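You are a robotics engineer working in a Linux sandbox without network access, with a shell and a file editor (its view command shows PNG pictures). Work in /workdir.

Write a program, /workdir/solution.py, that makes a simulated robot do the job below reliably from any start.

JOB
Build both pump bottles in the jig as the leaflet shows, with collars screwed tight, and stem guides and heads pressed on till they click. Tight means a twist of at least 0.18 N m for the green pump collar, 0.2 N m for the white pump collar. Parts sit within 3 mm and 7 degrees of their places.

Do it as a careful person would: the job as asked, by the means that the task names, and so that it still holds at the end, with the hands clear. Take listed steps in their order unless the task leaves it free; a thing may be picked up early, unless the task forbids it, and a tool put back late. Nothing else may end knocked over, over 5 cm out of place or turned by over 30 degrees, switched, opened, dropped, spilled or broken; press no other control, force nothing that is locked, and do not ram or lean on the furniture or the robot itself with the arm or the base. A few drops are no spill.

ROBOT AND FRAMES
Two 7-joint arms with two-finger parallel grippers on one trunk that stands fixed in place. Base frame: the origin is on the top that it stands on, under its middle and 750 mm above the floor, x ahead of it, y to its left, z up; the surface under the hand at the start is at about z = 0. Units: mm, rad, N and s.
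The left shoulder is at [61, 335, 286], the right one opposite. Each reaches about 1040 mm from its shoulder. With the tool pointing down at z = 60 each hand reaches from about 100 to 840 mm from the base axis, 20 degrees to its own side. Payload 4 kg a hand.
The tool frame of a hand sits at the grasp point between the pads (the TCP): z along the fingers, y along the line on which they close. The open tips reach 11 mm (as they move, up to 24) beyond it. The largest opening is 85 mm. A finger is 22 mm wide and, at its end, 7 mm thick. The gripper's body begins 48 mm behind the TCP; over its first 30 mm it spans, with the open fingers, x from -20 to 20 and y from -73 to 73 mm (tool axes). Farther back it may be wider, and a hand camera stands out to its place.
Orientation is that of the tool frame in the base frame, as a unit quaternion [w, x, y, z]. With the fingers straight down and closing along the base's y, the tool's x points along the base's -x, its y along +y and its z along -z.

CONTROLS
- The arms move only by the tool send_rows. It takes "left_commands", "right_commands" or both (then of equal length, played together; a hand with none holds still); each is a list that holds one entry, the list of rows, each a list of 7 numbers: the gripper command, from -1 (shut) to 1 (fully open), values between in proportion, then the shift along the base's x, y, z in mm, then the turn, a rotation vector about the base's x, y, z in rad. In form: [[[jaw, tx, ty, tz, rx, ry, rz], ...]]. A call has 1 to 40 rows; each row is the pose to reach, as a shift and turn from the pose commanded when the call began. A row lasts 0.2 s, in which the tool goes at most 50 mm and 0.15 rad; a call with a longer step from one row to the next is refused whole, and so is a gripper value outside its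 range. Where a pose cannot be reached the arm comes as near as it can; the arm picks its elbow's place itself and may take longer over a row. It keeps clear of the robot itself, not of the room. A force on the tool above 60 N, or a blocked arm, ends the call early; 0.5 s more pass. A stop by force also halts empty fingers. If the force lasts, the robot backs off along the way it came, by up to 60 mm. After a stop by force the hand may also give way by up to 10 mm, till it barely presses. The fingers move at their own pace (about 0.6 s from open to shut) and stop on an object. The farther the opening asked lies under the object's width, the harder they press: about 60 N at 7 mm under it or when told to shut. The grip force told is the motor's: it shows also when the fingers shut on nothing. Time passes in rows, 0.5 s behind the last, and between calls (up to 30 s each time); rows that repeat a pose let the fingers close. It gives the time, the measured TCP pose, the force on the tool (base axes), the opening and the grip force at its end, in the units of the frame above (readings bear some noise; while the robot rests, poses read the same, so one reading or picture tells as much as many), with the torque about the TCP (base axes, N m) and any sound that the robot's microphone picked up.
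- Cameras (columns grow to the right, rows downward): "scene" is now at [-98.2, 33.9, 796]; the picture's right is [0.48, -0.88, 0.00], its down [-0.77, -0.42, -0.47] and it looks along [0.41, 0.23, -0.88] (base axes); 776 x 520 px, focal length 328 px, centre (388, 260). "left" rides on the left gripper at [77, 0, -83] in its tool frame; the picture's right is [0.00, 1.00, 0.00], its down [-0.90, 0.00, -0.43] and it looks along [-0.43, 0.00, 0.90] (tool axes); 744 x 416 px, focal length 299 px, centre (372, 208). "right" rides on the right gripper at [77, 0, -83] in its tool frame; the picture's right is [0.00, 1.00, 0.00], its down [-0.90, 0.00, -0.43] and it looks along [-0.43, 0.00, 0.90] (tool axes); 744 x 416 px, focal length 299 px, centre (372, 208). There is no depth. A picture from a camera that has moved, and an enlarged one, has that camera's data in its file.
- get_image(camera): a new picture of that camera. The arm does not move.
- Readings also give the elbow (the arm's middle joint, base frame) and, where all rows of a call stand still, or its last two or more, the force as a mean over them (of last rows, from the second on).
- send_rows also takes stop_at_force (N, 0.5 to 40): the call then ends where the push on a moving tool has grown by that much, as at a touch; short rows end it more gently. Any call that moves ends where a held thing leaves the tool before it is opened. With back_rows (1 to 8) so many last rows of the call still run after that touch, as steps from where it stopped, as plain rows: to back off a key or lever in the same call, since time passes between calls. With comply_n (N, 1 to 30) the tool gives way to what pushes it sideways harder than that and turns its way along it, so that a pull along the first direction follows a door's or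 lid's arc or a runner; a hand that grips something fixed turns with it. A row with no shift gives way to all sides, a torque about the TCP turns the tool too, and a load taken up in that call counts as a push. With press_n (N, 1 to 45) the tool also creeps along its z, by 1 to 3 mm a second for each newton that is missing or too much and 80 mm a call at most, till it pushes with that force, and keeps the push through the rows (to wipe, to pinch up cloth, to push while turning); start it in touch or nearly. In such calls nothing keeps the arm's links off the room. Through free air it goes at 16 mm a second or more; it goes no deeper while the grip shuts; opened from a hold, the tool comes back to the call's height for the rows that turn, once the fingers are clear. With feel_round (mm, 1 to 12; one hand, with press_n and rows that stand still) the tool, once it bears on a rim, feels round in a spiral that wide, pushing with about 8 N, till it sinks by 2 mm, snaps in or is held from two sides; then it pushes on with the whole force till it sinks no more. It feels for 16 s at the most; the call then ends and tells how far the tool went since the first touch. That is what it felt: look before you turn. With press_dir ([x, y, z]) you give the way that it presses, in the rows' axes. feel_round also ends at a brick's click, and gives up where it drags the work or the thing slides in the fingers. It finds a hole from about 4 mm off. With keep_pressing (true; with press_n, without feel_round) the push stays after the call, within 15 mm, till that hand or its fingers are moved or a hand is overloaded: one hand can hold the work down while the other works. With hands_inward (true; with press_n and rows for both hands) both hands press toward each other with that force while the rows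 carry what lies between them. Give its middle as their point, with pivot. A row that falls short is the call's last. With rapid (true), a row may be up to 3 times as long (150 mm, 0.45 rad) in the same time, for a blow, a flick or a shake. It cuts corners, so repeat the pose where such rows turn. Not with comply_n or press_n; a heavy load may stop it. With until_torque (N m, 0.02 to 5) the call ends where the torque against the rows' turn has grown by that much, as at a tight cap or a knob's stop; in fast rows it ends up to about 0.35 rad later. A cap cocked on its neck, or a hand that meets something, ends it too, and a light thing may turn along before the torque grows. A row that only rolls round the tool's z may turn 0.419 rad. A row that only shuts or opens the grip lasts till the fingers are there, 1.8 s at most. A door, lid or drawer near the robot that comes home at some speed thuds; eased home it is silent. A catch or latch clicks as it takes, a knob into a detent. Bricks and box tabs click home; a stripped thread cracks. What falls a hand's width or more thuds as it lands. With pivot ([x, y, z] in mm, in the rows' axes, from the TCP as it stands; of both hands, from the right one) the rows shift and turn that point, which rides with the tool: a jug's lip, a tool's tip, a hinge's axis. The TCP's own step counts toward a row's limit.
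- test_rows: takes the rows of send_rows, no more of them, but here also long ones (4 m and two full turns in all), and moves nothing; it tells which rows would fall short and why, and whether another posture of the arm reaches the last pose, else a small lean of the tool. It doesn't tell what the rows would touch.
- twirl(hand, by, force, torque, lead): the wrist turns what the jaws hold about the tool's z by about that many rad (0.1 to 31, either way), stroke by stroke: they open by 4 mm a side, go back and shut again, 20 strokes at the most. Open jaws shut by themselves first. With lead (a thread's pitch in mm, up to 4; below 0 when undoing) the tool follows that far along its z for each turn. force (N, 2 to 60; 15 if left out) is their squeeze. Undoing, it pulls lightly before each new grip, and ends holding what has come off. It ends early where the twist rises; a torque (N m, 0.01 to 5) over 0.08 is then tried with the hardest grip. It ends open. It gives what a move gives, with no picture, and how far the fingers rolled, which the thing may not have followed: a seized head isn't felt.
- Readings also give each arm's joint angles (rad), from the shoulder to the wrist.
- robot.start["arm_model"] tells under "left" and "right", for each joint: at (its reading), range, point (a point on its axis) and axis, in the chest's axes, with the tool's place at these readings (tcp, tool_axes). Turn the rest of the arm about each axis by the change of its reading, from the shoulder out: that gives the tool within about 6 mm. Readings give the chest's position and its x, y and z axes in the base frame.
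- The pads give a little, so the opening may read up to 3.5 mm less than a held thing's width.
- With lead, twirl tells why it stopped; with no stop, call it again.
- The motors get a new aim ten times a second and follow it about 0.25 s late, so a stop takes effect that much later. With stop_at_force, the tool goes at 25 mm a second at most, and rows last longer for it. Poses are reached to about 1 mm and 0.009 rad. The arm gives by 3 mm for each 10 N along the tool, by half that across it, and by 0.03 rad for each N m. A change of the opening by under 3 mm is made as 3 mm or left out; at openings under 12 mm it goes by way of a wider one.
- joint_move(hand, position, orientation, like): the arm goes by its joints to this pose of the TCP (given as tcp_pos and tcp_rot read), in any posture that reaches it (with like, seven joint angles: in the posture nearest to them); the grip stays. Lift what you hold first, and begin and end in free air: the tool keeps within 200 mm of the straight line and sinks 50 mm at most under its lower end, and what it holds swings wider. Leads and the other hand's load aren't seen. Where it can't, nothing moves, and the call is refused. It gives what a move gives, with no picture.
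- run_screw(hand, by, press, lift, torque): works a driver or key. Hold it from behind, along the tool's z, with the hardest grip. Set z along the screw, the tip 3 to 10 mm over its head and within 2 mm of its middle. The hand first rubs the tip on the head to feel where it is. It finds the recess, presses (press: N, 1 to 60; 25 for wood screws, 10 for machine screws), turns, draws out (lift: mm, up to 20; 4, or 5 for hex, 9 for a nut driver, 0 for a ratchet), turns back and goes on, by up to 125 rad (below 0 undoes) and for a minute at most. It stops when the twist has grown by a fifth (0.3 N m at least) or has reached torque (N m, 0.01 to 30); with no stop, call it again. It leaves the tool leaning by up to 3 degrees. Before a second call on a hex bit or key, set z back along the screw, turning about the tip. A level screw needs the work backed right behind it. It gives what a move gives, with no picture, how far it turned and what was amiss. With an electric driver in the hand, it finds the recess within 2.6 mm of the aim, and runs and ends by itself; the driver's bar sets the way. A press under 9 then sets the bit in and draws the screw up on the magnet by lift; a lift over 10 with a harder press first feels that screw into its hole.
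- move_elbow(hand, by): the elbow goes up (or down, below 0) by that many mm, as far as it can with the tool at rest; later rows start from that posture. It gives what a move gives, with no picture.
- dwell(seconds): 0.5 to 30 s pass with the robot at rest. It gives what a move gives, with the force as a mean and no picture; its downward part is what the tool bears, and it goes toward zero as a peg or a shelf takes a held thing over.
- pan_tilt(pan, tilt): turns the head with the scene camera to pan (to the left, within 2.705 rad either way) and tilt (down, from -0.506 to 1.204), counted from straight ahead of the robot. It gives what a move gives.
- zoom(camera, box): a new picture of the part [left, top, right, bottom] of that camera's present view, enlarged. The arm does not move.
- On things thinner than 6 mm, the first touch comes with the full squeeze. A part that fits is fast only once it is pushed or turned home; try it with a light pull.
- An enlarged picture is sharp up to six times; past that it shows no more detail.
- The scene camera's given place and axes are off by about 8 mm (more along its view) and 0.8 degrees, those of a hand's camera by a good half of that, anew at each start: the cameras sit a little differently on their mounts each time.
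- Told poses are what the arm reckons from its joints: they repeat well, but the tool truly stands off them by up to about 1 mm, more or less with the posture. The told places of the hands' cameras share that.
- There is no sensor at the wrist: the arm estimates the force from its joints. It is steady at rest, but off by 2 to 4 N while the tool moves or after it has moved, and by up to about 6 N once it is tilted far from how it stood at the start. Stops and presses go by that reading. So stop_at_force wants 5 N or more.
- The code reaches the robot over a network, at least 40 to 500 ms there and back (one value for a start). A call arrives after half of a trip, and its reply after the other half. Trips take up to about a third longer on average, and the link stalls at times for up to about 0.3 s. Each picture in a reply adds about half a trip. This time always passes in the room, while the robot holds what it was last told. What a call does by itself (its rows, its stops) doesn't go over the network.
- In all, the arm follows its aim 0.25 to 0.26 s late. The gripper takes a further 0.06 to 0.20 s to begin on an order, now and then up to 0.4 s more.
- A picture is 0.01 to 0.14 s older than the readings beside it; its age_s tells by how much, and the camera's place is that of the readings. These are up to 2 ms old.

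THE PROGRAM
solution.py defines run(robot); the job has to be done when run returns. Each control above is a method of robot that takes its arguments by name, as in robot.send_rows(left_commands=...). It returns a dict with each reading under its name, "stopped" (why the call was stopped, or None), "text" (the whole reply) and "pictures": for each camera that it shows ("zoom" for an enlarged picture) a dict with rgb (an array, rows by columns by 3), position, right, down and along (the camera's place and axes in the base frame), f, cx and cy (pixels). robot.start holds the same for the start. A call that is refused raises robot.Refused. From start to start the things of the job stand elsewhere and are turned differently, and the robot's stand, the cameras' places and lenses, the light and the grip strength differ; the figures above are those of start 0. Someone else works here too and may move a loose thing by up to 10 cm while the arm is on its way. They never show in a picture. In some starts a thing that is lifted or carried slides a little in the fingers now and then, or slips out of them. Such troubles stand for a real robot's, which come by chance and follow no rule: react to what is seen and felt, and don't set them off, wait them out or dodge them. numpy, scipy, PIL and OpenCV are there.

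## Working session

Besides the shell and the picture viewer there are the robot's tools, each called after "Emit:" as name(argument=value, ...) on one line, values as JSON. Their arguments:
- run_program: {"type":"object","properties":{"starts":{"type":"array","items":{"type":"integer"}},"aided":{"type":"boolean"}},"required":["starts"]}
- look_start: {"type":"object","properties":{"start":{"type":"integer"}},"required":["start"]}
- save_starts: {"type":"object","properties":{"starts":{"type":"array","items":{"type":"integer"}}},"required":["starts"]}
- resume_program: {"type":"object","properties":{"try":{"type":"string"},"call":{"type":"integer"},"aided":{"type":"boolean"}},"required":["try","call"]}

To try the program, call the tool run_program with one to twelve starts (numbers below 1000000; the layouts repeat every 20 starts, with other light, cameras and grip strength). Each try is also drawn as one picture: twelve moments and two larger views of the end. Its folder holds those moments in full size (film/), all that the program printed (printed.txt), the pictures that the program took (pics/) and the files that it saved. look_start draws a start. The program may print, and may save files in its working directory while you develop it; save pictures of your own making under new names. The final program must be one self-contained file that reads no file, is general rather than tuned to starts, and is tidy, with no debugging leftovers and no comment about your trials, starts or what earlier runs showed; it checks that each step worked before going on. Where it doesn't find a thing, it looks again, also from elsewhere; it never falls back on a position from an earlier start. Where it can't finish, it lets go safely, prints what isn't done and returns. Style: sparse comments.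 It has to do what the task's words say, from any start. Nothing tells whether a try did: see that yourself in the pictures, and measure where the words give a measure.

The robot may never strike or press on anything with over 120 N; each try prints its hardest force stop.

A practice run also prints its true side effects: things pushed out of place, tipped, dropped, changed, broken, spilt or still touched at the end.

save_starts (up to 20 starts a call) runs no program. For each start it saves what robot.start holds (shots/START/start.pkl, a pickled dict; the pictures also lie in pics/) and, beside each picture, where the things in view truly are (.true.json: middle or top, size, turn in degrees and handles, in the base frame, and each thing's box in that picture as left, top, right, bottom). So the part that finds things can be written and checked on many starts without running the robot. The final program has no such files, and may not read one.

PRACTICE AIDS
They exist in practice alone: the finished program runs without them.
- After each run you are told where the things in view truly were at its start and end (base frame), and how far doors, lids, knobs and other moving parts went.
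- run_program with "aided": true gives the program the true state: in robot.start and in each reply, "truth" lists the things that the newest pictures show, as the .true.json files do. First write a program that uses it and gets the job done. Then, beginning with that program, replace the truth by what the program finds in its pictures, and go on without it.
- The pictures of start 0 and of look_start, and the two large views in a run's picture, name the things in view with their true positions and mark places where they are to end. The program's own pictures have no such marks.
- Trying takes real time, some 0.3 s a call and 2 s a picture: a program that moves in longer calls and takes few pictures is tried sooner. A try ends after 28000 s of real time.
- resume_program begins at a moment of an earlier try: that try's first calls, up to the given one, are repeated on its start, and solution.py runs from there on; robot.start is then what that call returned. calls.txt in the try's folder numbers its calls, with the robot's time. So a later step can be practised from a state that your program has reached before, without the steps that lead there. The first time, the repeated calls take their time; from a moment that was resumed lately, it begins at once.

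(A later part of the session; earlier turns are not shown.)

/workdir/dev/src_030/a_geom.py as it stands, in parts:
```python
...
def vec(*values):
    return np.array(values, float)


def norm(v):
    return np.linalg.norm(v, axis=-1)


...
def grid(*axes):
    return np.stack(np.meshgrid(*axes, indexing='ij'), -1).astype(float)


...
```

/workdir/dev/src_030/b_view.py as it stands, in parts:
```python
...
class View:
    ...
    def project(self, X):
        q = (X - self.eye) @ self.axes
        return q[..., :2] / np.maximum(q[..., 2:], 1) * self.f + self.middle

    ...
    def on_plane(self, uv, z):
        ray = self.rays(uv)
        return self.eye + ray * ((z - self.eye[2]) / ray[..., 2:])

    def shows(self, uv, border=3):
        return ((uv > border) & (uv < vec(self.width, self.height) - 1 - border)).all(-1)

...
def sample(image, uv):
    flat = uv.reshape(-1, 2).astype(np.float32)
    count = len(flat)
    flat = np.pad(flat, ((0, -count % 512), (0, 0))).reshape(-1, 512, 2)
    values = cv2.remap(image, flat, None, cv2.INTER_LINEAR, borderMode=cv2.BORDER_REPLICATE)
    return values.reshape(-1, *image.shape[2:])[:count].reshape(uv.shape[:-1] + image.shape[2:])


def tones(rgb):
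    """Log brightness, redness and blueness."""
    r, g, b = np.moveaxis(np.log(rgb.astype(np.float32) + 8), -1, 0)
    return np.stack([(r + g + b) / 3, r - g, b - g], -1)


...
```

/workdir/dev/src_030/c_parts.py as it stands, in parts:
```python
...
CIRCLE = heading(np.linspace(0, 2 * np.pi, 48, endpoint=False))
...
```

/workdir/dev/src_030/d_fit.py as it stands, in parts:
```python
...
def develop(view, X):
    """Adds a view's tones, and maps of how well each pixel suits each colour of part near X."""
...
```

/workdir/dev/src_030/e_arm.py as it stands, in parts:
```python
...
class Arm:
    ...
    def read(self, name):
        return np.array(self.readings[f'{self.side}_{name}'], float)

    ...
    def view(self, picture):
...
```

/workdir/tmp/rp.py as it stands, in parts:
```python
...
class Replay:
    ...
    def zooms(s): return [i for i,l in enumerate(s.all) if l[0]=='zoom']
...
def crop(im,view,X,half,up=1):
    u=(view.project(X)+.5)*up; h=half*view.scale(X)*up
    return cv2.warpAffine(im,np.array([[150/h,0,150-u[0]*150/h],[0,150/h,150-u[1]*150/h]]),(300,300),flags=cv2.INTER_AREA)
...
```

```bash
cd /workdir && grep -n -B14 -A26 "collar has not stayed" runs/030_start309/out.txt | cut -c1-200; cat tmp/v1.py; cat tmp/rp.py
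```

```text
90-[250 539s]    felt [0. 0.] [0.15 0.07] 113.1 [1.3 1.  3.1]
91-[255 543s]    check piston [ 0.21  0.47 -1.99  0.    0.    0.  ] 0.85
92-[260 556s] take piston right cost 0.3 slant 0.00 21.0 [273.16 -12.99   0.01] [ 0.2   0.02 -0.   -0.    0.   -0.  ] 0.93
93-[263 562s]    gap 8.1 48.9 [ 0.39  0.41 28.99]
94-[267 569s]    in hand False [ 0.  -1.5  0. ] 0.93 [-0.17  0.19 -0.13  0.   -0.   -0.  ]
95-[267 569s]    sight [-0.7 -0.5  0. ] 0.88 [278.15 201.65] [72]
96-[270 578s]    felt [0. 0.] [-0.3   0.07] 113.1 [1.  0.4 1.6]
97-[275 582s]    check piston [ 0.53 -0.8  -2.07 -0.    0.01  0.  ] 0.85
98-[280 589s] take green collar right cost 0.3 slant 0.00 42.1 [372.01  24.52   6.03] [ 0.46 -0.41  0.01  0.   -0.   -0.  ] 0.98
99-[283 595s]    gap 29.2 48.8 [ 0.67 -0.07 20.72]
100-[287 602s]    in hand False [ 0.  -1.5  0. ] 0.98 [-0.42 -0.05 -0.9   0.    0.   -0.  ]
101-[287 602s]    sight [-0.4  0.   0. ] 0.79 [278.67 295.67] [98]
102-[290 611s]    felt [0. 0.] [-0.03  0.1 ] 120.0 [-0.2  0.2  4.2]
103-[296 616s]    check green collar [ 0.11  0.59  3.21  0.05 -0.09  0.  ] 0.81
104:the green collar has not stayed in its place
105-[296 616s] TROUBLE 
106-[307 638s]    check green collar [ 0.3   1.01  3.1   0.05 -0.09  0.  ] 0.8
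107-[315 653s] found green collar [278.33 296.5  141.27] [ 0.1   0.04 -0.99] 0.92
108-the green collar cannot be gripped
109-[315 653s] TROUBLE 
110-[325 673s]    check green collar [ 0.27  1.16  3.13  0.05 -0.09  0.  ] 0.8
111-[333 688s] found green collar [278.33 296.61 141.37] [ 0.09  0.04 -1.  ] 0.77
112-the green collar cannot be gripped
113-[333 688s] TROUBLE 
114-[343 708s]    check green collar [ 0.22  1.19  3.15  0.05 -0.09  0.  ] 0.8
115-[351 723s] found green collar [278.4  296.61 141.15] [ 0.1   0.04 -0.99] 0.62
116-the green collar cannot be gripped
117-[351 723s] TROUBLE 
118-[361 744s]    check green collar [ 0.36  1.12  3.22  0.05 -0.09  0.  ] 0.8
119-[361 744s] screw plan 2.7 left [0.85 0.15 0.5 ] [ 0.5   0.91 -0.79  1.69  0.12  1.73 -0.61] [-0. -0.  1.] [ 1.23  0.98  0.    0.63 -0.    1.54  0.65] 0.98
120-[365 766s]    hold 55.9 27.5 [-2.1  2.7  6.6]
121-[368 773s]    sight [-1.1  0.1  0. ] 0.88 [277.57 295.77] [149]
122-[372 780s]    stroke 0.98 0.98 [ 0.13  0.23 -0.43] 29.2 19.6 [-0.1 -1.6  7.9] False
123-[378 791s]    stroke 0.98 1.96 [ 0.33  0.13 -5.31] 29.2 18.3 [ 0.8 -2.8  6.9] False
124-[384 800s]    stroke 0.98 2.93 [-0.17  0.23 -5.99] 29.2 18.9 [1.1 0.1 6.4] False
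125-[390 810s]    stroke 0.99 3.92 [ 0.13  0.23 -6.47] 28.8 18.6 [ 0.4 -0.6  6.4] False
126-[396 820s]    stroke 0.98 4.9 [-0.47  0.23 -5.54] 28.3 19.2 [-1.1 -0.1  6.4] False
127-[402 830s]    stroke 0.98 5.88 [-0.17  0.13 -6.01] 28.8 19.4 [-2.5 -0.1  6.9] False
128-[407 838s]    stroke 0.98 6.86 [-0.07 -0.27 -5.89] 29.2 19.2 [-1.5  1.6  7. ] False
129-[413 848s]    stroke 0.98 7.84 [ 0.33 -0.17 -5.46] 29.2 19.7 [-1.2  0.5  6.4] False
130-[418 858s]    stroke 0.99 8.83 [ 0.03 -0.07 -5.04] 29.2 19.1 [0.7 1.  0.7] True
from tmp.rp import *
ims=[]
for a in sys.argv[1:]:
    run,i=a.split(':'); r=Replay(run); i=max(z for z in r.zooms() if z<=int(i)); v=r.view(i); im=v.rgb.copy()
    cv2.putText(im,'%s %d'%(run[-3:],i),(5,22),0,.7,(255,0,0),2); ims.append(im)
montage(ims,2 if len(ims)<5 else 3,640 if len(ims)<5 else 500)
"""replay helpers: from tmp.rp import *"""
import pickle,glob,os,sys,time,re
import numpy as np, cv2
np.set_printoptions(precision=2,suppress=True,linewidth=220)
def note(*a): print(*a)
for _f in sorted(glob.glob('/workdir/src/?_*.py')): exec(compile(open(_f).read(),_f,'exec'))
def folder(r): return r if os.path.isdir(r) else sorted(glob.glob('/workdir/runs/'+r+'*'))[-1]
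class End(Exception): pass
class Replay:
    class Refused(Exception): pass
    def __init__(s,run):
        s.dir=folder(run); s.all=pickle.load(open(s.dir+'/log.pkl','rb')); s.log=[0]
        s.files={}
        for f in glob.glob(s.dir+'/pics/*.png'):
            n,c=os.path.basename(f)[:-4].split('_'); s.files[int(n),c]=f
        s.order=sorted(k for k in s.files if k[0]>0)
        mine=[(i,c) for i,l in enumerate(s.all) if i and not isinstance(l[2],str) for c in l[2]['pictures']]
        s.map=dict(zip(mine,s.order)); s.start=s.reply(0)
    def reply(s,i):
        r=dict(s.all[i][2]); r['pictures']={c:dict(p,rgb=cv2.imread(s.files[s.map[i,c] if i else (0,c)])[:,:,::-1].copy()) for c,p in r['pictures'].items()}
        return r
    def __getattr__(s,name):
        def g(**k):
            i=len(s.log)
            if i>=len(s.all) or s.all[i][0]!=name: raise End(f'{i} {name} {k}')
            s.log.append(0)
            if isinstance(s.all[i][2],str): raise s.Refused(s.all[i][2])
            return s.reply(i)
        return g
    def state(s,i): return next(l[2] for l in s.all[i::-1] if not isinstance(l[2],str) and 'left_tcp_pos' in l[2])
    def zooms(s): return [i for i,l in enumerate(s.all) if l[0]=='zoom']
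    def view(s,i):
        r=s.reply(i); h=s.all[i][1]['camera']
        if 'arms' not in s.__dict__:
            s.arms={k:Arm(s,k,dict(s.start)) for k in SHOULDER}
            F=[[vec(*map(float,x.split())) for x in m] for m in re.findall(r'fit \[(.*?)\] \[(.*?)\] \[(.*?)\]',open(s.dir+'/out.txt').read())]
            if '/023_' in s.dir and os.path.exists('/workdir/tmp/cal.pkl'):
                c=pickle.load(open('/workdir/tmp/cal.pkl','rb'))[s.dir[-3:]]; F=[(c[k][0][:,:2],c[k][1],c[k][2]*vec(0,1,1)) for k in ('right','left')]
            for k,f in zip(('right','left'),F): s.arms[k].correction,s.arms[k].cast=f[1:]; s.sockets=np.c_[f[0].reshape(2,2),[32,32]]
        a=s.arms[h]; a.readings=s.state(i); v=a.view(r['pictures']['zoom']); v.side=h; v.truth=r.get('truth'); v.index=i; v.state=a.readings
        return v
def montage(ims,n=3,w=560,out='/workdir/tmp/a.png'):
    a=[cv2.resize(np.ascontiguousarray(im[:,:,::-1]),(w,int(w*im.shape[0]/im.shape[1])),interpolation=cv2.INTER_AREA) for im in ims]
    h=max(x.shape[0] for x in a); a=[np.pad(x,((0,h-x.shape[0]),(0,0),(0,0))) for x in a]
    while len(a)%n: a.append(0*a[0])
    cv2.imwrite(out,np.vstack([np.hstack(a[i:i+n]) for i in range(0,len(a),n)]))
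def dots(im,uv,c=(255,0,0),r=1):
    for p in np.reshape(uv,(-1,2)):
        if np.isfinite(p).all() and abs(p).max()<5000: cv2.circle(im,(int(round(p[0]*8)),int(round(p[1]*8))),r*8,c,-1,cv2.LINE_AA,3)

def truth(r):
    T={}
    for l in r.all:
        if not isinstance(l[2],str):
            for t in l[2].get('truth') or []: T[t['name'],tuple(t['centre'])]=t
    return list(T.values())
KINDS={'bottle':BOTTLE,'chamber':CHAMBER,'ball':BALL,'spring':SPRING,'piston':PISTON,'collar':COLLAR,'guide':GUIDE,'head':HEAD}
def true_parts(T):
    out=[]
    for t in T:
        n=t['name']; k=[v for a,v in KINDS.items() if n.endswith(a)]
        if not k or n.startswith('green pump head') or t['centre'][0]>600: continue
        k=k[0]; c=next((c for c in('green','white','blue','brown') if c in n),{'spring':'steel','ball':'steel','piston':'cream','chamber':'cream'}.get(k.name))
        R=about(2,np.radians(t['yaw'] or 0))@about(0,np.radians(t['tilt'] or 0))
        f=vec(*t['centre'])-R[:,2]*k.height/2-(12.5*R[:,0]*-1 if k is HEAD else 0)
        p=Part(k,c,f,R); p.t=t; out.append(p)
    return out
def draw(view,parts,c=(255,0,0),up=1):
    im=cv2.resize(view.rgb,None,fx=up,fy=up,interpolation=cv2.INTER_CUBIC)
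    for p in parts: dots(im,(p.outline(view)[1]+.5)*up-.5,c,1)
    return im
def crop(im,view,X,half,up=1):
    u=(view.project(X)+.5)*up; h=half*view.scale(X)*up
    return cv2.warpAffine(im,np.array([[150/h,0,150-u[0]*150/h],[0,150/h,150-u[1]*150/h]]),(300,300),flags=cv2.INTER_AREA)
OLD={'left':vec(-1.3,4.5,-.6,-.1,.68,.64),'right':vec(.22,1.23,-5.09,.16,-1.42,.35)}
def old_views(run):
    out=[]; st=pickle.load(open('/workdir/shots/19/start.pkl','rb'))
    class Rb: start=st; log=[0]
    for l in pickle.load(open(folder(run)+'/log.pkl','rb')):
        if l['cam']=='scene': continue
        a=Arm(Rb,l['cam'],dict(st)); a.correction=OLD[l['cam']]; a.readings=l['state']; a.cast=vec(0,.03,-.09)
        v=a.view(l['pic']); v.tag=l['tag']; v.truth=l['truth']; v.side=l['cam']; v.state=l['state']; out.append(v)
    return out
```

```bash
cd /workdir && grep -n -B3 -A8 "TROUBLE" runs/030_start312/out.txt | cut -c1-200; grep -n -B3 -A5 "TROUBLE" runs/030_start308/out.txt | cut -c1-200; grep -h twist runs/030_*/out.txt | awk '{print $NF}' | sort -n | tr '\n' ' '
```

```text
68-[181 437s]    bore spring 0.74
69-[186 458s] take spring left cost 6.3 slant 1.08 26.6 [268.24 151.8    6.8 ] [-1.3  -0.08 -0.   -0.    0.   -0.01] 0.61
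70-the fingers met something on their way to the spring
71:[188 462s] TROUBLE 
72-[197 482s] take spring right cost 6.4 slant 1.32 26.6 [264.84 122.92   6.8 ] [ 0.51  0.36 -0.   -0.    0.   -0.01] 0.7
73-[200 489s]    gap 13.7 46.1 [-3.82 -0.   24.01]
74-[207 506s]    sight [ 1.6 -1.2  0. ] 0.81 [179.22 201.68] [23, 81]
75-[210 511s]    felt [0. 0.] [-0.08 -0.04] 135.2 [-1.4  0.6 -0.3]
76-[215 518s]    bore spring 0.54
77-[220 542s] take piston right cost 1.5 slant 0.25 21.0 [135.85 128.26   0.01] [-0.02 -0.03 -0.   -0.   -0.   -0.  ] 0.93
78-[223 548s]    gap 7.6 45.7 [-1.93  0.06 29.93]
79-[227 554s]    in hand False [-0.5  0.   0. ] 0.74 [-0.08  0.06 -0.07 -0.   -0.   -0.  ]
--
89-[260 620s] take green collar right cost 8.1 slant 0.00 42.1 [244.94 -21.93   0.01] [ 0.06  0.05 -0.01  0.    0.    0.  ] 1.0
90-[263 627s]    gap 0.0 26.6 [ 0.09 -0.21 20.14]
91-the green collar is not between the fingers
92:[263 627s] TROUBLE 
93-[275 653s] found green collar [227.12 -89.85   0.01] [-0.  0.  1.] 0.97
94-[280 667s] take green collar right cost 2.5 slant 0.20 42.1 [227.06 -89.79   0.01] [-0.06  0.07 -0.    0.    0.   -0.  ] 1.0
95-[283 673s]    gap 28.8 45.9 [ 0.28  0.04 22.05]
96-[288 687s]    in hand False [ 0.  -0.5  0. ] 0.96 [-0.32 -0.02 -0.27 -0.   -0.01 -0.  ]
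97-[288 687s]    sight [0.4 0.2 0. ] 0.81 [176.92 296.26] [111]
98-[291 696s]    felt [0. 0.] [0.33 0.3 ] 121.0 [-0.8 -1.7  3.6]
99-[296 701s]    check green collar [ 0.01  0.82  0.71  0.02 -0.    0.  ] 0.96
100-[296 701s] screw plan 10.0 left [0.27 0.75 0.61] [ 0.29  0.48  0.65  2.34 -0.44  1.4   0.11] [ 0.22 -0.32  0.92] [ 1.22  0.68  0.    1.3   0.39  0.96 -1.13] 0.79
--
135-[432 971s] refused it found no way there; nothing moved
136-[434 975s] refused it found no way there; nothing moved
137-the right arm finds no free way
138:[434 975s] TROUBLE 
139-[439 986s] screw plan 4.2 left [ 0.78 -0.14  0.61] [-0.07  0.62 -0.51  1.97 -0.07  1.47 -0.42] [-0. -0.  1.] [ 1.35  0.64  0.    1.29 -0.    1.21  1.16] 0.98
140-[443 1008s]    hold 55.3 25.8 [ 3.   0.5 -1.1]
141-[447 1016s]    sight [-1.4  0.2  0. ] 0.81 [176.52 203.58] [149]
142-[451 1024s]    stroke 0.98 0.98 [ 0.08  0.32 -0.13] 29.2 21.9 [-1.  -1.4  7.4] False
143-[457 1035s]    stroke 0.98 1.96 [ 0.08  0.22 -5.61] 29.2 21.8 [ 0.1 -1.7  9.4] False
144-[463 1046s]    stroke 0.98 2.93 [ 0.08  0.12 -6.09] 29.2 17.2 [0.5 1.  6.5] False
145-[469 1056s]    stroke 0.98 3.91 [-0.12  0.52 -5.07] 28.8 17.6 [0.7 1.7 4.4] False
146-[474 1065s]    stroke 0.18 4.09 [ 0.38 -0.28 -4.85] 28.4 17.7 [-2.6  2.9  1.1] True
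72-[195 432s]    bore spring 0.79
73-[200 444s] take spring right cost 6.4 slant 1.08 26.6 [321.18 152.56   6.8 ] [ 0.66 -0.28 -0.   -0.   -0.   -0.01] 0.75
74-the fingers met something on their way to the spring
75:[202 448s] TROUBLE 
76-[211 478s] take spring left cost 7.1 slant 1.08 26.6 [320.74 150.31   6.8 ] [-0.65 -2.26 -0.    0.   -0.   -0.01] 0.69
77-the fingers met something on their way to the spring
78:[213 482s] TROUBLE 
79-[221 505s] take spring left cost 6.7 slant 1.57 26.6 [323.14 121.47   6.8 ] [ 0.35  0.59 -0.   -0.   -0.    0.  ] 0.68
80-[224 511s]    gap 12.9 60.9 [11.9  -0.26 22.64]
81-[229 521s]    sight [0.5 0.3 0. ] 0.78 [278.68 202.97] [46]
82-[232 527s]    felt [0. 0.] [-0.18 -0.22] 129.1 [ 0.9 -1.8  3.7]
83-[237 538s]    bore spring 0.63
-0.08 -0.03 0.02 0.02 0.03 0.03 0.03 0.04 0.08 0.13 0.15 0.19 0.2 0.2 0.24 0.25 0.27 0.28 0.28 0.29 0.3 0.3 0.31 0.34 0.35 0.35 0.36 0.37 0.38 0.38 0.43 0.43 0.43 0.45 0.45 0.46 0.47 0.47 0.48 0.48 0.49 0.51 0.51 0.52 0.55 
```

```bash
cd /workdir && python3 -m tmp.v1 030_start309:585 030_start309:586 030_start309:596 030_start309:600 030_start309:610 030_start309:294 030_start309:296 030_start309:305 030_start309:313; python3 - <<'E'
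import pickle
L=pickle.load(open('/workdir/runs/030_start309/log.pkl','rb'))
for i in range(583,592):
    n,k,r=L[i]
    print(i,n,{a:b for a,b in k.items() if 'commands' not in a}, [ (a,len(b[0]),b[0][-1]) for a,b in k.items() if 'commands' in a], r.get('time'),r.get('left_tcp_pos'),r.get('left_finger_gap'),r.get('left_ft_force'),r.get('stopped'))
E
```

```text
583 zoom {'camera': 'left', 'box': [280.17281801699966, 0.0, 464.43304631410734, 103.02722442418923]} [] None None None None None
584 send_rows {} [('left_commands', 6, [-0.12941176470588234, -79.99028933153625, 1.2464399933886128, -109.41691040310965, 0.0, 0.0, 0.0])] 1183.1 [323.0, 36.2, 99.2] 37.3 [1.3, 0.5, 0.0] None
585 zoom {'camera': 'left', 'box': [264.1065609779448, 124.50628153021563, 480.480095224254, 245.48933293675412]} [] None None None None None
586 send_rows {} [('left_commands', 2, [-0.12941176470588234, 0.8452251416201193, -0.09577121100389263, -23.00580044674605, 0.00018012564483142098, -2.751192309397246e-05, -0.007893049872630354])] 1184.5 [323.5, 35.9, 76.8] 37.3 [-1.7, 0.8, 1.3] None
587 send_rows {'stop_at_force': 7} [('left_commands', 12, [-0.12941176470588234, 0.006939836522803944, 0.008881766409132297, -31.999998014888916, 0.0, 0.0, 0.0])] 1187.6 [323.8, 35.4, 44.9] 37.3 [-0.3, 0.6, 1.5] None
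588 send_rows {} [('left_commands', 2, [-1.0, 0.0, 0.0, 0.0, 0.0, 0.0, 0.0])] 1189.1 [323.8, 35.4, 44.9] 0.0 [-0.3, 0.7, 1.4] None
589 dwell {'seconds': 0.5} [] 1190.2 [323.8, 35.4, 44.9] 0.0 [-0.3, 0.6, 1.5] None
590 dwell {'seconds': 0.5} [] 1191.4 [323.8, 35.4, 44.9] 0.0 [-0.3, 0.6, 1.5] None
591 send_rows {} [('left_commands', 2, [-0.6705882352941177, 0.0, 0.0, 0.0, 0.0, 0.0, 0.0])] 1192.6 [323.8, 35.4, 44.9] 14.0 [-0.3, 0.6, 1.5] None
```

View /workdir/tmp/a.png

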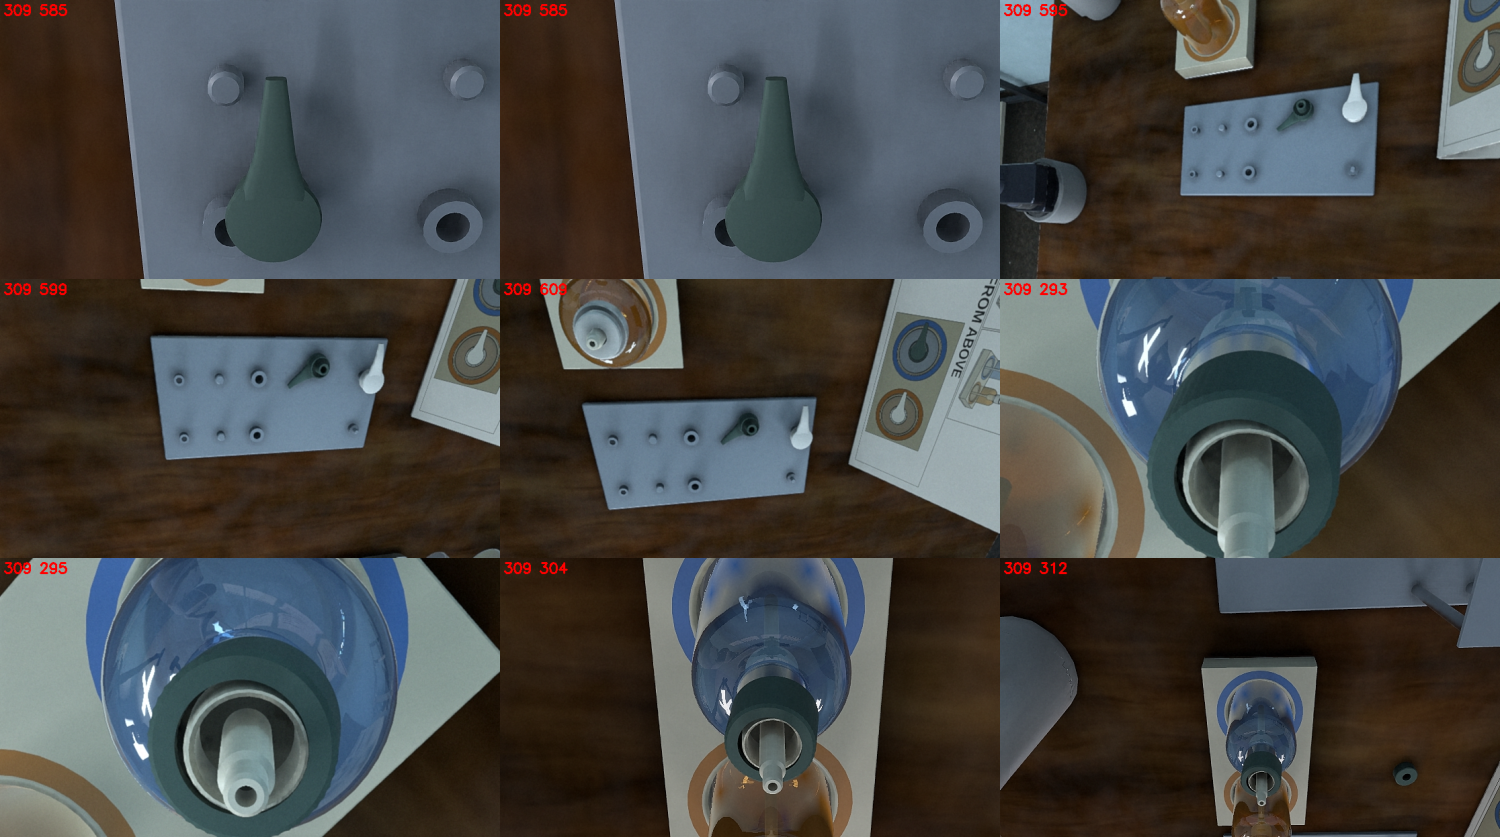

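```bash
cd /workdir && cat dev/drop.py; cat tmp/dl.sh tmp/dt.py; cat tmp/dry.py; grep -H BALLVIEWS runs/029*/out.txt | cut -c1-200
```

```text
class Job(Job):
    def drop(self, kind, pump, rng):
        arm = self.carrier() or self.fetch(kind, pump)
        if kind is BALL and pump is self.pumps[0]:
            spots, costs = self.free_spots(arm.p)
            if rng.random() < .5 and 'pegs' in self.fittings:
                b = self.fittings['parts board'][0]
                X = b.centre + grid(np.arange(-110, 111, 10), np.arange(-50, 51, 10), [BOARD_TOP]).reshape(-1, 3) @ b.R.T
                room = clearance(X[:, None] + 3 * UP, 0, [s for s in self.solids()[1:] if s is not b], 70.)
                spots = X[[room.argmax()]]; costs = vec(0)
            way = self.bring(arm, [onto_table(kind, spots[:1], costs[:1])])
            p, R = arm.pose_for(way.foot, way.axes)
            arm.move(vec(*p[:2], arm.p[2]), R); arm.move(p + 30 * UP); arm.touch(p - 2 * UP, 2.)
        else:
            toward = (vec(*pump.axis, 0) - arm.p) * vec(1, 1, 0)
            if rng.random() < .5 and kind is not BALL:
                arm.line(arm.p + rng.uniform(0, .7) * toward)
            else:
                arm.line(arm.p - rng.uniform(0, 1) * min(arm.holding().lowest() - 45, 120) * UP)
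        note('DROP', arm.held, arm.holding().foot, arm.holding().R[:, 2])
        arm.grip(kind.width + 10)
        self.upset = True

    def refetch(self, kind, pump):
        arm = self.carrier() or self.fetch(kind, pump)
        self.examine(arm, [])
        note('REFETCHED', arm.held, arm.holding().foot, arm.holding().R[:, 2])
        self.set_down(arm)

    def build(self):
        self.persist(self.explore, attempts=3)
        rng = np.random.default_rng(int(abs(self.left.correction).sum() * 1000))
        order = [(k, self.pumps[rng.integers(2)]) for k in (HEAD, COLLAR, GUIDE, PISTON, SPRING, CHAMBER, BOTTLE)] + [(BALL, p) for p in self.pumps]
        for kind, pump in order:
            try:
                if kind is BALL: self.hunt = lambda *a: None
                hidden = [p for p in self.loose if str(p) == str(pump.model(kind))][1:]
                twin = self.ways_in
                self.ways_in = lambda part, pump: [] if part in hidden else twin(part, pump)
                rearrange = self.rearrange
                self.rearrange = lambda parts: rearrange([p for p in parts if p not in hidden])
                self.persist(self.drop, kind, pump, rng, attempts=2)
                if kind is BALL:
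                    self.recover()
                    for c in (self.last_seen[kind], self.jig + SMALL_PARTS):
                        self.views_of(self.right, vec(*c[:2], 15), PATCH); note('BALLVIEWS')
                else:
                    note('RESULT', kind.name, self.persist(self.refetch, kind, pump, attempts=4))
            except (Hopeless, Trouble) as e:
                note('RESULT', kind.name, 'hopeless', e); self.upset = True
            except Exception:
                note('RESULT', kind.name, 'crash', traceback.format_exc()); self.upset = True
            del self.ways_in, self.rearrange
# condensed drop log
for d in runs/$1_*; do echo "== ${d: -3}"; sed -n '/DROP/,$p' $d/out.txt | grep -v "TEXT.*stopped in row.*asked\|in hand\|   gap\|TROUBLE $\|BALLVIEWS\|set down\|ball \[\|board \[\|REFETCH\|RESULT.*True\|thud" | sed 's/^\[\([0-9]*\) [0-9]*s\]/\1/; s/np.float64//g; s/  */ /g; s/\[ /[/g; s/ \]/]/g; s/\.[0-9][0-9]*\([] ]\)/&/g' | awk '/DROP/{printf "\n%s",substr($0,1,index($0,"]")); drop=1; next} /take/{sub(/ [0-9.]* \[.*\] /," "); sub(/take .* (left|right) /,"take "); printf " | %s",$0; next} {printf " | %s",$0}' | cut -c1-${2:-700}; echo; done
# truth of dropped parts at each 'found'
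import pickle,glob,sys,re,numpy as np
for d in sorted(glob.glob('runs/%s_*'%sys.argv[1])):
    L=pickle.load(open(d+'/log.pkl','rb')); txt=open(d+'/out.txt').read(); txt=txt[txt.index('DROP') if 'DROP' in txt else 0:]
    last=None
    for m in re.finditer(r'\[(\d+) \d+s\] found ([a-z ]+) \[(.*?)\] \[(.*?)\] (\S+)',txt):
        w=m.group(2).split()
        if w[-1] not in sys.argv[2:]: continue
        i=int(m.group(1)); p=np.array(m.group(3).split(),float); a=np.array(m.group(4).split(),float)
        T=[t for l in L[i-8:i] if not isinstance(l[2],str) for t in l[2].get('truth') or [] if all(x in t['name'] for x in w) and t['centre'][0]<620]
        if not T: print(d[-3:],i,w,'no truth'); continue
        t=min(T,key=lambda t:np.linalg.norm(p-t['centre']))
        s=f"{t['centre']} tilt {t['tilt']} yaw {t['yaw']}"
        print(d[-3:],i,' '.join(w),p.round(),'tilt %.0f'%np.degrees(np.arccos(np.clip(a[2],-1,1))),m.group(5),'| same' if s==last else '| '+s); last=s
from tmp.rp import *
import tmp.rp as m
from tmp.sim import Dry
def cached(s):
    c=pickle.load(open(f'tmp/scene{s}.pkl','rb')); j=Job(Dry(s%20)); j.set_jig(c['sockets']); j.borders=c['borders']
    def mk(t,d):
        o=object.__new__(getattr(m,t)); o.__dict__.update(d); return o
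    j.fittings={k:[mk(*x) for x in v] for k,v in c['fit'].items()}; j.fence()
    j.loose=[Part(KINDS[k],*a) for k,*a in c['loose']]
    j.pumps=[Pump(g,t,k) for (g,t),k in zip(COLOURS,j.sockets)]
    return j
class DJ(Job):
    def take(j,options):
        plan=min(options,key=lambda p:p.cost); a=plan.arm; j.make_way(a); j.go(a,*plan.start); j.forget(plan.part)
        a.held=plan.part.carried(np.zeros(3),np.eye(3)); a.held.foot,a.held.R=-plan.grip[1].T@plan.grip[0],plan.grip[1].T
        j.o.append(f"{plan.part.kind.name[:2]}{a.side[0].upper()} {plan.cost:.1f} s{lean(-plan.grip[1][:,2]):.1f}"+('n' if plan.opening<plan.part.kind.width+10 else '')); return a
    def set_down(j,a):
        w=j.bring(a,[onto_table(a.held.kind,*j.free_spots(a.p))]); j.loose.append(Part(a.held.kind,a.held.colour,w.foot,w.axes)); a.held=None; j.o[-1]+=f' ASIDE{w.foot[:2].round()}'
    def shove(j,options):
        cost,a,part,start,p=min(options,key=lambda o:o[0]); j.make_way(a); j.go(a,*start); part.foot=part.foot+(SHOVE-5)*start[1][:,1]; j.o.append(f'SHOVE{a.side[0]} {cost:.1f} {start[1][:,1:].T.ravel()}')
    def put_in(j,a,pump):
        k=a.held.kind; j.bring(a,[into_pump(k,pump.axis,j.spout_axes)],pump.parts.values()); a.held=None; pump.parts[k]=pump.fitted(k,j.spout_axes)
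        if k in (BALL,SPRING):
            try: a.vantage(vec(*pump.axis,MOUTH),190,UP,ALL_ROUND,j.solids(a),[0])
            except Trouble: j.o[-1]+=' NOBORE'
if __name__=='__main__':
  for s in map(int,sys.argv[1:]):
    m.note=lambda *a:None
    j=cached(s); j.__class__=DJ; j.o=[]; t=time.time()
    try:
        j.tidy(); j.o.append('tidied %d'%(time.time()-t))
        for kind in ORDER:
            for pump in j.pumps: j.put_in(j.fetch(kind,pump),pump)
    except (Trouble,Hopeless) as e: j.o.append('!!'+str(e))
    print(s,' | '.join(j.o),round(time.time()-t),flush=True)
runs/029_start217/out.txt:[435 1269s] BALLVIEWS
runs/029_start217/out.txt:[443 1294s] BALLVIEWS
runs/029_start217/out.txt:[466 1336s] BALLVIEWS
runs/029_start217/out.txt:[474 1358s] BALLVIEWS
runs/029_start218/out.txt:[471 1299s] BALLVIEWS
runs/029_start218/out.txt:[479 1320s] BALLVIEWS
runs/029_start218/out.txt:[502 1360s] BALLVIEWS
runs/029_start218/out.txt:[510 1390s] BALLVIEWS
runs/029_start219/out.txt:[548 1747s] BALLVIEWS
runs/029_start219/out.txt:[556 1774s] BALLVIEWS
runs/029_start219/out.txt:[579 1820s] BALLVIEWS
runs/029_start219/out.txt:[587 1852s] BALLVIEWS
runs/029_start229/out.txt:[406 966s] BALLVIEWS
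runs/029_start229/out.txt:[414 992s] BALLVIEWS
runs/029_start229/out.txt:[437 1033s] BALLVIEWS
runs/029_start229/out.txt:[445 1054s] BALLVIEWS
runs/029_start235/out.txt:[521 1403s] BALLVIEWS
runs/029_start235/out.txt:[529 1431s] BALLVIEWS
```

```bash
cd /workdir && python3 -m tmp.v1 030_start305:126 030_start305:138 030_start305:140 030_start305:142 030_start305:144 030_start305:169 030_start305:190 030_start305:229 030_start305:231
```

```text
(no output)
```

View /workdir/tmp/a.png

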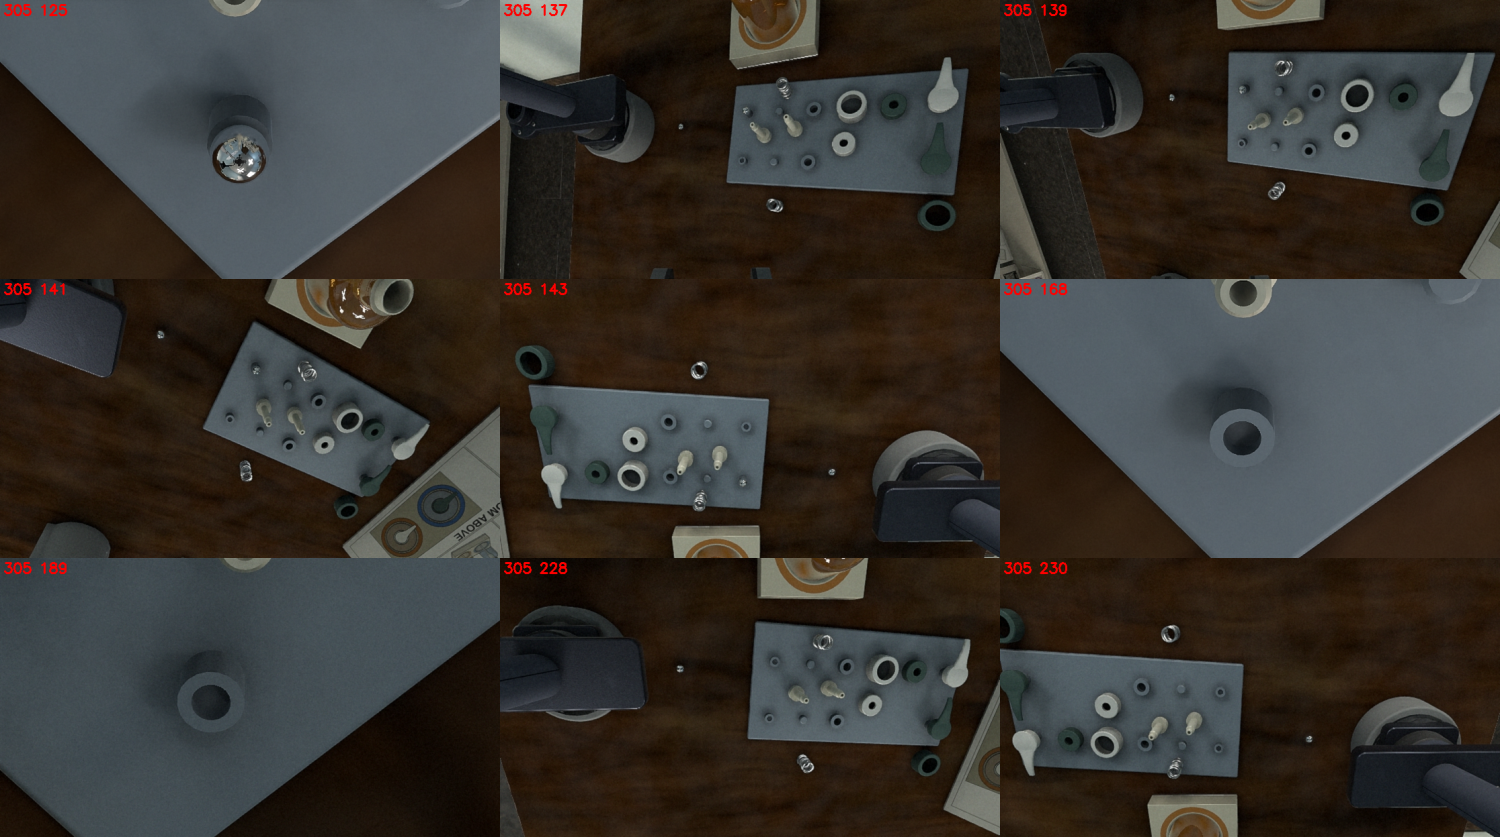

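```bash
cd /workdir && cat > tmp/b3.py <<'E'
from tmp.rp import *
DISC=np.concatenate([r*CIRCLE[::s,:2] for r,s in((.8,12),(1.8,6),(2.7,4),(3.5,3))]); RING=6.8*CIRCLE[::3,:2]
def sparkle(view,X):
    uv,scale=view.project(X)[...,None,:],view.scale(X)[...,None,None]
    light=view.tones[...,0]
    a,b=sample(light,uv+scale*DISC),sample(light,uv+scale*RING)
    return a,b,view.shows(uv[...,0,:],12)
def f1(a,b): return np.sqrt(((a-np.median(b,-1)[...,None])**2).mean(-1))-1.0*b.std(-1)
def f2(a,b): return a.max(-1)-b.max(-1)
def f3(a,b): return np.minimum(a.std(-1)*2.5,a.max(-1)-b.max(-1))
sets=[]
for s in (217,218,219,229,235):
    r=Replay(f'029_start{s}'); txt=open(r.dir+'/out.txt').read()
    for i in map(int,re.findall(r'\[(\d+) \d+s\] BALLVIEWS',txt)):
        sets.append((r,[z for z in r.zooms() if z<=i][-4:]))
r=Replay('030_start305')
for i in (144,185,231): sets.append((r,[z for z in r.zooms() if z<=i][-4:]))
for r,zs in sets:
    V=[r.view(z) for z in zs]
    c=np.mean([v.on_plane(vec(v.width/2,v.height/2),15) for v in V],0)
    V=[develop(v,c) for v in V]
    T={tuple(t['centre']) for v in V for t in v.truth or [] if 'ball' in t['name']}
    X=grid(c[0]+np.arange(-195,195,1.5),c[1]+np.arange(-170,170,1.5),[4.4,10.4,17.5,36.4]).reshape(-1,3)
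    t=time.time(); S=[sparkle(v,X) for v in V]
    print(r.dir[-3:],zs[-1],sorted(T),'%.1fs'%(time.time()-t))
    for f in (f2,f3):
        vals=np.sort([np.where(ok,f(a,b),9) for a,b,ok in S],0); sc=np.where(vals[1]<9,(vals[0]+vals[1])/2,0)
        o=[]
        for _ in range(4):
            k=sc.argmax(); d=min([norm(X[k]-t) for t in T]+[99]); o.append(('*' if d<4 else '')+'%.2f(%d,%d,%d)'%(sc[k],*X[k])); sc[norm((X-X[k])[:,:2])<12]=-9
        print('    ',f.__name__,' '.join(o))
E
OMP_NUM_THREADS=1 python3 -m tmp.b3
```

```text
217 434 [(198.0, -30.0, 5.0), (252.0, 86.0, 17.0)] 1.4s
     f2 *1.44(195,-31,4) *0.64(252,85,17) 0.31(272,-50,36) 0.31(251,55,17)
     f3 *1.30(195,-28,4) *0.60(252,85,17) 0.31(272,-50,36) 0.31(251,55,17)
217 442 [(198.0, -30.0, 5.0), (252.0, 86.0, 17.0)] 1.2s
     f2 *1.51(196,-31,4) 0.77(206,-38,36) 0.71(280,-58,36) 0.63(269,-74,4)
     f3 1.25(197,-29,10) 0.73(206,-38,36) 0.71(280,-58,36) 0.63(269,-74,4)
217 465 [(198.0, -30.0, 5.0), (283.0, 78.0, 11.0)] 1.0s
     f2 *1.52(196,-30,4) 0.81(210,-33,36) 0.67(270,-42,10) *0.58(282,76,10)
     f3 *1.35(196,-28,4) 0.71(213,-31,36) 0.67(270,-42,10) *0.51(282,76,10)
217 473 [(198.0, -30.0, 5.0), (283.0, 78.0, 11.0)] 1.1s
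     f2 *1.35(196,-30,4) *0.56(282,76,10) 0.43(277,-43,36) 0.37(208,-75,36)
     f3 *1.27(196,-28,4) *0.51(283,77,10) 0.43(277,-43,36) 0.37(208,-75,36)
218 470 [(238.0, -70.0, 5.0), (245.0, 92.0, 17.0)] 1.1s
     f2 *1.42(238,-71,4) 0.27(289,33,10) 0.17(247,-199,17) 0.15(415,-197,17)
     f3 1.25(238,-70,10) 0.21(289,33,10) 0.17(247,-199,17) 0.15(415,-197,17)
218 478 [(238.0, -70.0, 5.0), (245.0, 92.0, 17.0)] 1.1s
     f2 1.53(239,-68,10) 0.78(254,-64,36) *0.47(248,90,17) 0.45(465,-52,17)
     f3 *1.48(239,-68,4) 0.70(255,-64,36) *0.47(248,90,17) 0.45(465,-52,17)
218 501 [(238.0, -70.0, 5.0), (244.0, 155.0, 5.0)] 1.1s
     f2 0.55(434,-35,36) 0.40(299,100,36) 0.27(430,-17,36) *0.24(244,151,4)
     f3 0.55(434,-35,36) 0.40(299,100,36) 0.27(430,-17,36) *0.24(244,151,4)
218 509 [(238.0, -70.0, 5.0), (244.0, 155.0, 5.0)] 1.2s
     f2 1.12(241,-68,10) 0.55(257,-70,36) 0.46(302,103,36) 0.41(458,-55,17)
     f3 *1.04(236,-68,4) 0.70(250,-62,17) 0.41(458,-55,17) 0.40(302,103,36)
219 547 [(252.0, 85.0, 17.0), (392.0, 10.0, 11.0)] 1.3s
     f2 *0.44(253,84,17) 0.33(202,-74,17) 0.30(392,10,4) 0.29(314,28,17)
     f3 *0.44(253,84,17) 0.33(202,-74,17) 0.30(392,10,4) 0.29(314,28,17)
219 555 [(252.0, 85.0, 17.0), (392.0, 10.0, 11.0)] 1.4s
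     f2 0.58(206,-67,36) 0.46(188,-65,17) 0.40(293,174,36) 0.37(311,-67,4)
     f3 0.58(206,-67,36) 0.46(188,-65,17) 0.40(293,174,36) 0.37(311,-67,4)
219 578 [(276.0, 96.0, 11.0), (392.0, 10.0, 11.0)] 1.5s
     f2 0.61(264,215,17) 0.58(273,206,17) 0.57(201,-50,17) 0.54(284,200,17)
     f3 0.60(264,215,17) 0.57(273,206,17) 0.57(201,-50,17) 0.51(305,-54,17)
219 586 [(276.0, 96.0, 11.0), (392.0, 10.0, 11.0)] 1.3s
     f2 0.58(203,-68,36) 0.51(190,-63,17) 0.43(310,-66,4) *0.38(275,93,10)
     f3 0.58(203,-68,36) 0.51(190,-63,17) 0.43(310,-66,4) *0.37(275,93,10)
229 405 [(217.0, -71.0, 5.0), (252.0, 85.0, 17.0)] 1.5s
     f2 *1.20(216,-71,4) 0.22(302,-94,10) 0.15(254,-205,4) 0.13(296,-80,10)
     f3 *0.95(218,-73,4) 0.22(302,-94,10) 0.15(254,-205,4) 0.13(296,-80,10)
229 413 [(217.0, -71.0, 5.0), (252.0, 85.0, 17.0)] 1.3s
     f2 1.07(218,-69,10) 0.65(238,-71,36) *0.35(253,86,17) 0.31(412,77,36)
     f3 0.93(218,-69,10) 0.60(235,-71,36) *0.33(254,86,17) 0.31(412,77,36)
229 436 [(217.0, -71.0, 5.0), (252.0, 46.0, 11.0)] 1.2s
     f2 0.27(413,78,36) 0.26(289,-44,17) 0.24(262,-59,4) *0.23(250,42,10)
     f3 0.27(413,78,36) 0.26(289,-44,17) 0.24(262,-59,4) *0.23(250,42,10)
229 444 [(217.0, -71.0, 5.0), (252.0, 46.0, 11.0)] 1.0s
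     f2 1.20(218,-69,10) 0.59(245,-66,36) 0.44(228,-63,17) *0.31(252,47,10)
     f3 *1.07(216,-69,4) 0.67(228,-68,17) 0.59(245,-66,36) *0.31(252,47,10)
235 520 [(197.0, -49.0, 5.0), (255.0, 84.0, 17.0)] 1.1s
     f2 *0.40(252,85,17) 0.30(328,13,36) 0.22(264,-48,36) 0.22(328,1,4)
     f3 *0.38(256,83,17) 0.30(328,13,36) 0.22(264,-48,36) 0.22(328,1,4)
235 528 [(197.0, -49.0, 5.0), (255.0, 84.0, 17.0)] 1.2s
     f2 *1.23(196,-49,4) 0.78(217,-52,36) 0.50(266,-69,17) *0.45(254,83,17)
     f3 *1.08(197,-49,4) 0.74(223,-54,36) 0.50(266,-69,17) *0.45(254,83,17)
305 143 [] 1.1s
     f2 1.57(97,-6,4) 0.64(239,82,36) 0.59(196,1,17) 0.44(238,-111,36)
     f3 1.49(98,-4,4) 0.64(239,82,36) 0.54(196,1,17) 0.44(238,-111,36)
305 184 [] 1.0s
     f2 1.63(98,-6,4) 0.62(242,82,36) 0.51(255,80,36) 0.47(233,91,36)
     f3 1.41(95,-6,4) 0.59(242,82,36) 0.51(255,80,36) 0.40(233,91,36)
305 230 [] 1.0s
     f2 1.69(97,-6,4) 0.34(242,23,36) 0.33(232,-120,17) 0.28(235,-106,10)
     f3 1.53(95,-4,4) 0.34(242,23,36) 0.33(232,-120,17) 0.28(235,-106,10)
```

```bash
cd /workdir && cat > tmp/b4.py <<'E'
from tmp.rp import *
rows=[]
for s,i in ((217,465),(218,501),(218,470),(219,578),(219,555),(229,436),(235,520)):
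    r=Replay(f'029_start{s}'); V=[r.view(z) for z in [z for z in r.zooms() if z<=i][-4:]]
    T=sorted({tuple(t['centre']) for v in V for t in v.truth or [] if 'ball' in t['name']})
    rows.append(np.hstack([cv2.resize(crop(v.rgb,v,vec(*t),16),(150,150)) for t in T[:2] for v in V]))
cv2.imwrite('tmp/a.png',np.vstack(rows)[:,:,::-1])
E
python3 -m tmp.b4
```

```text
(no output)
```

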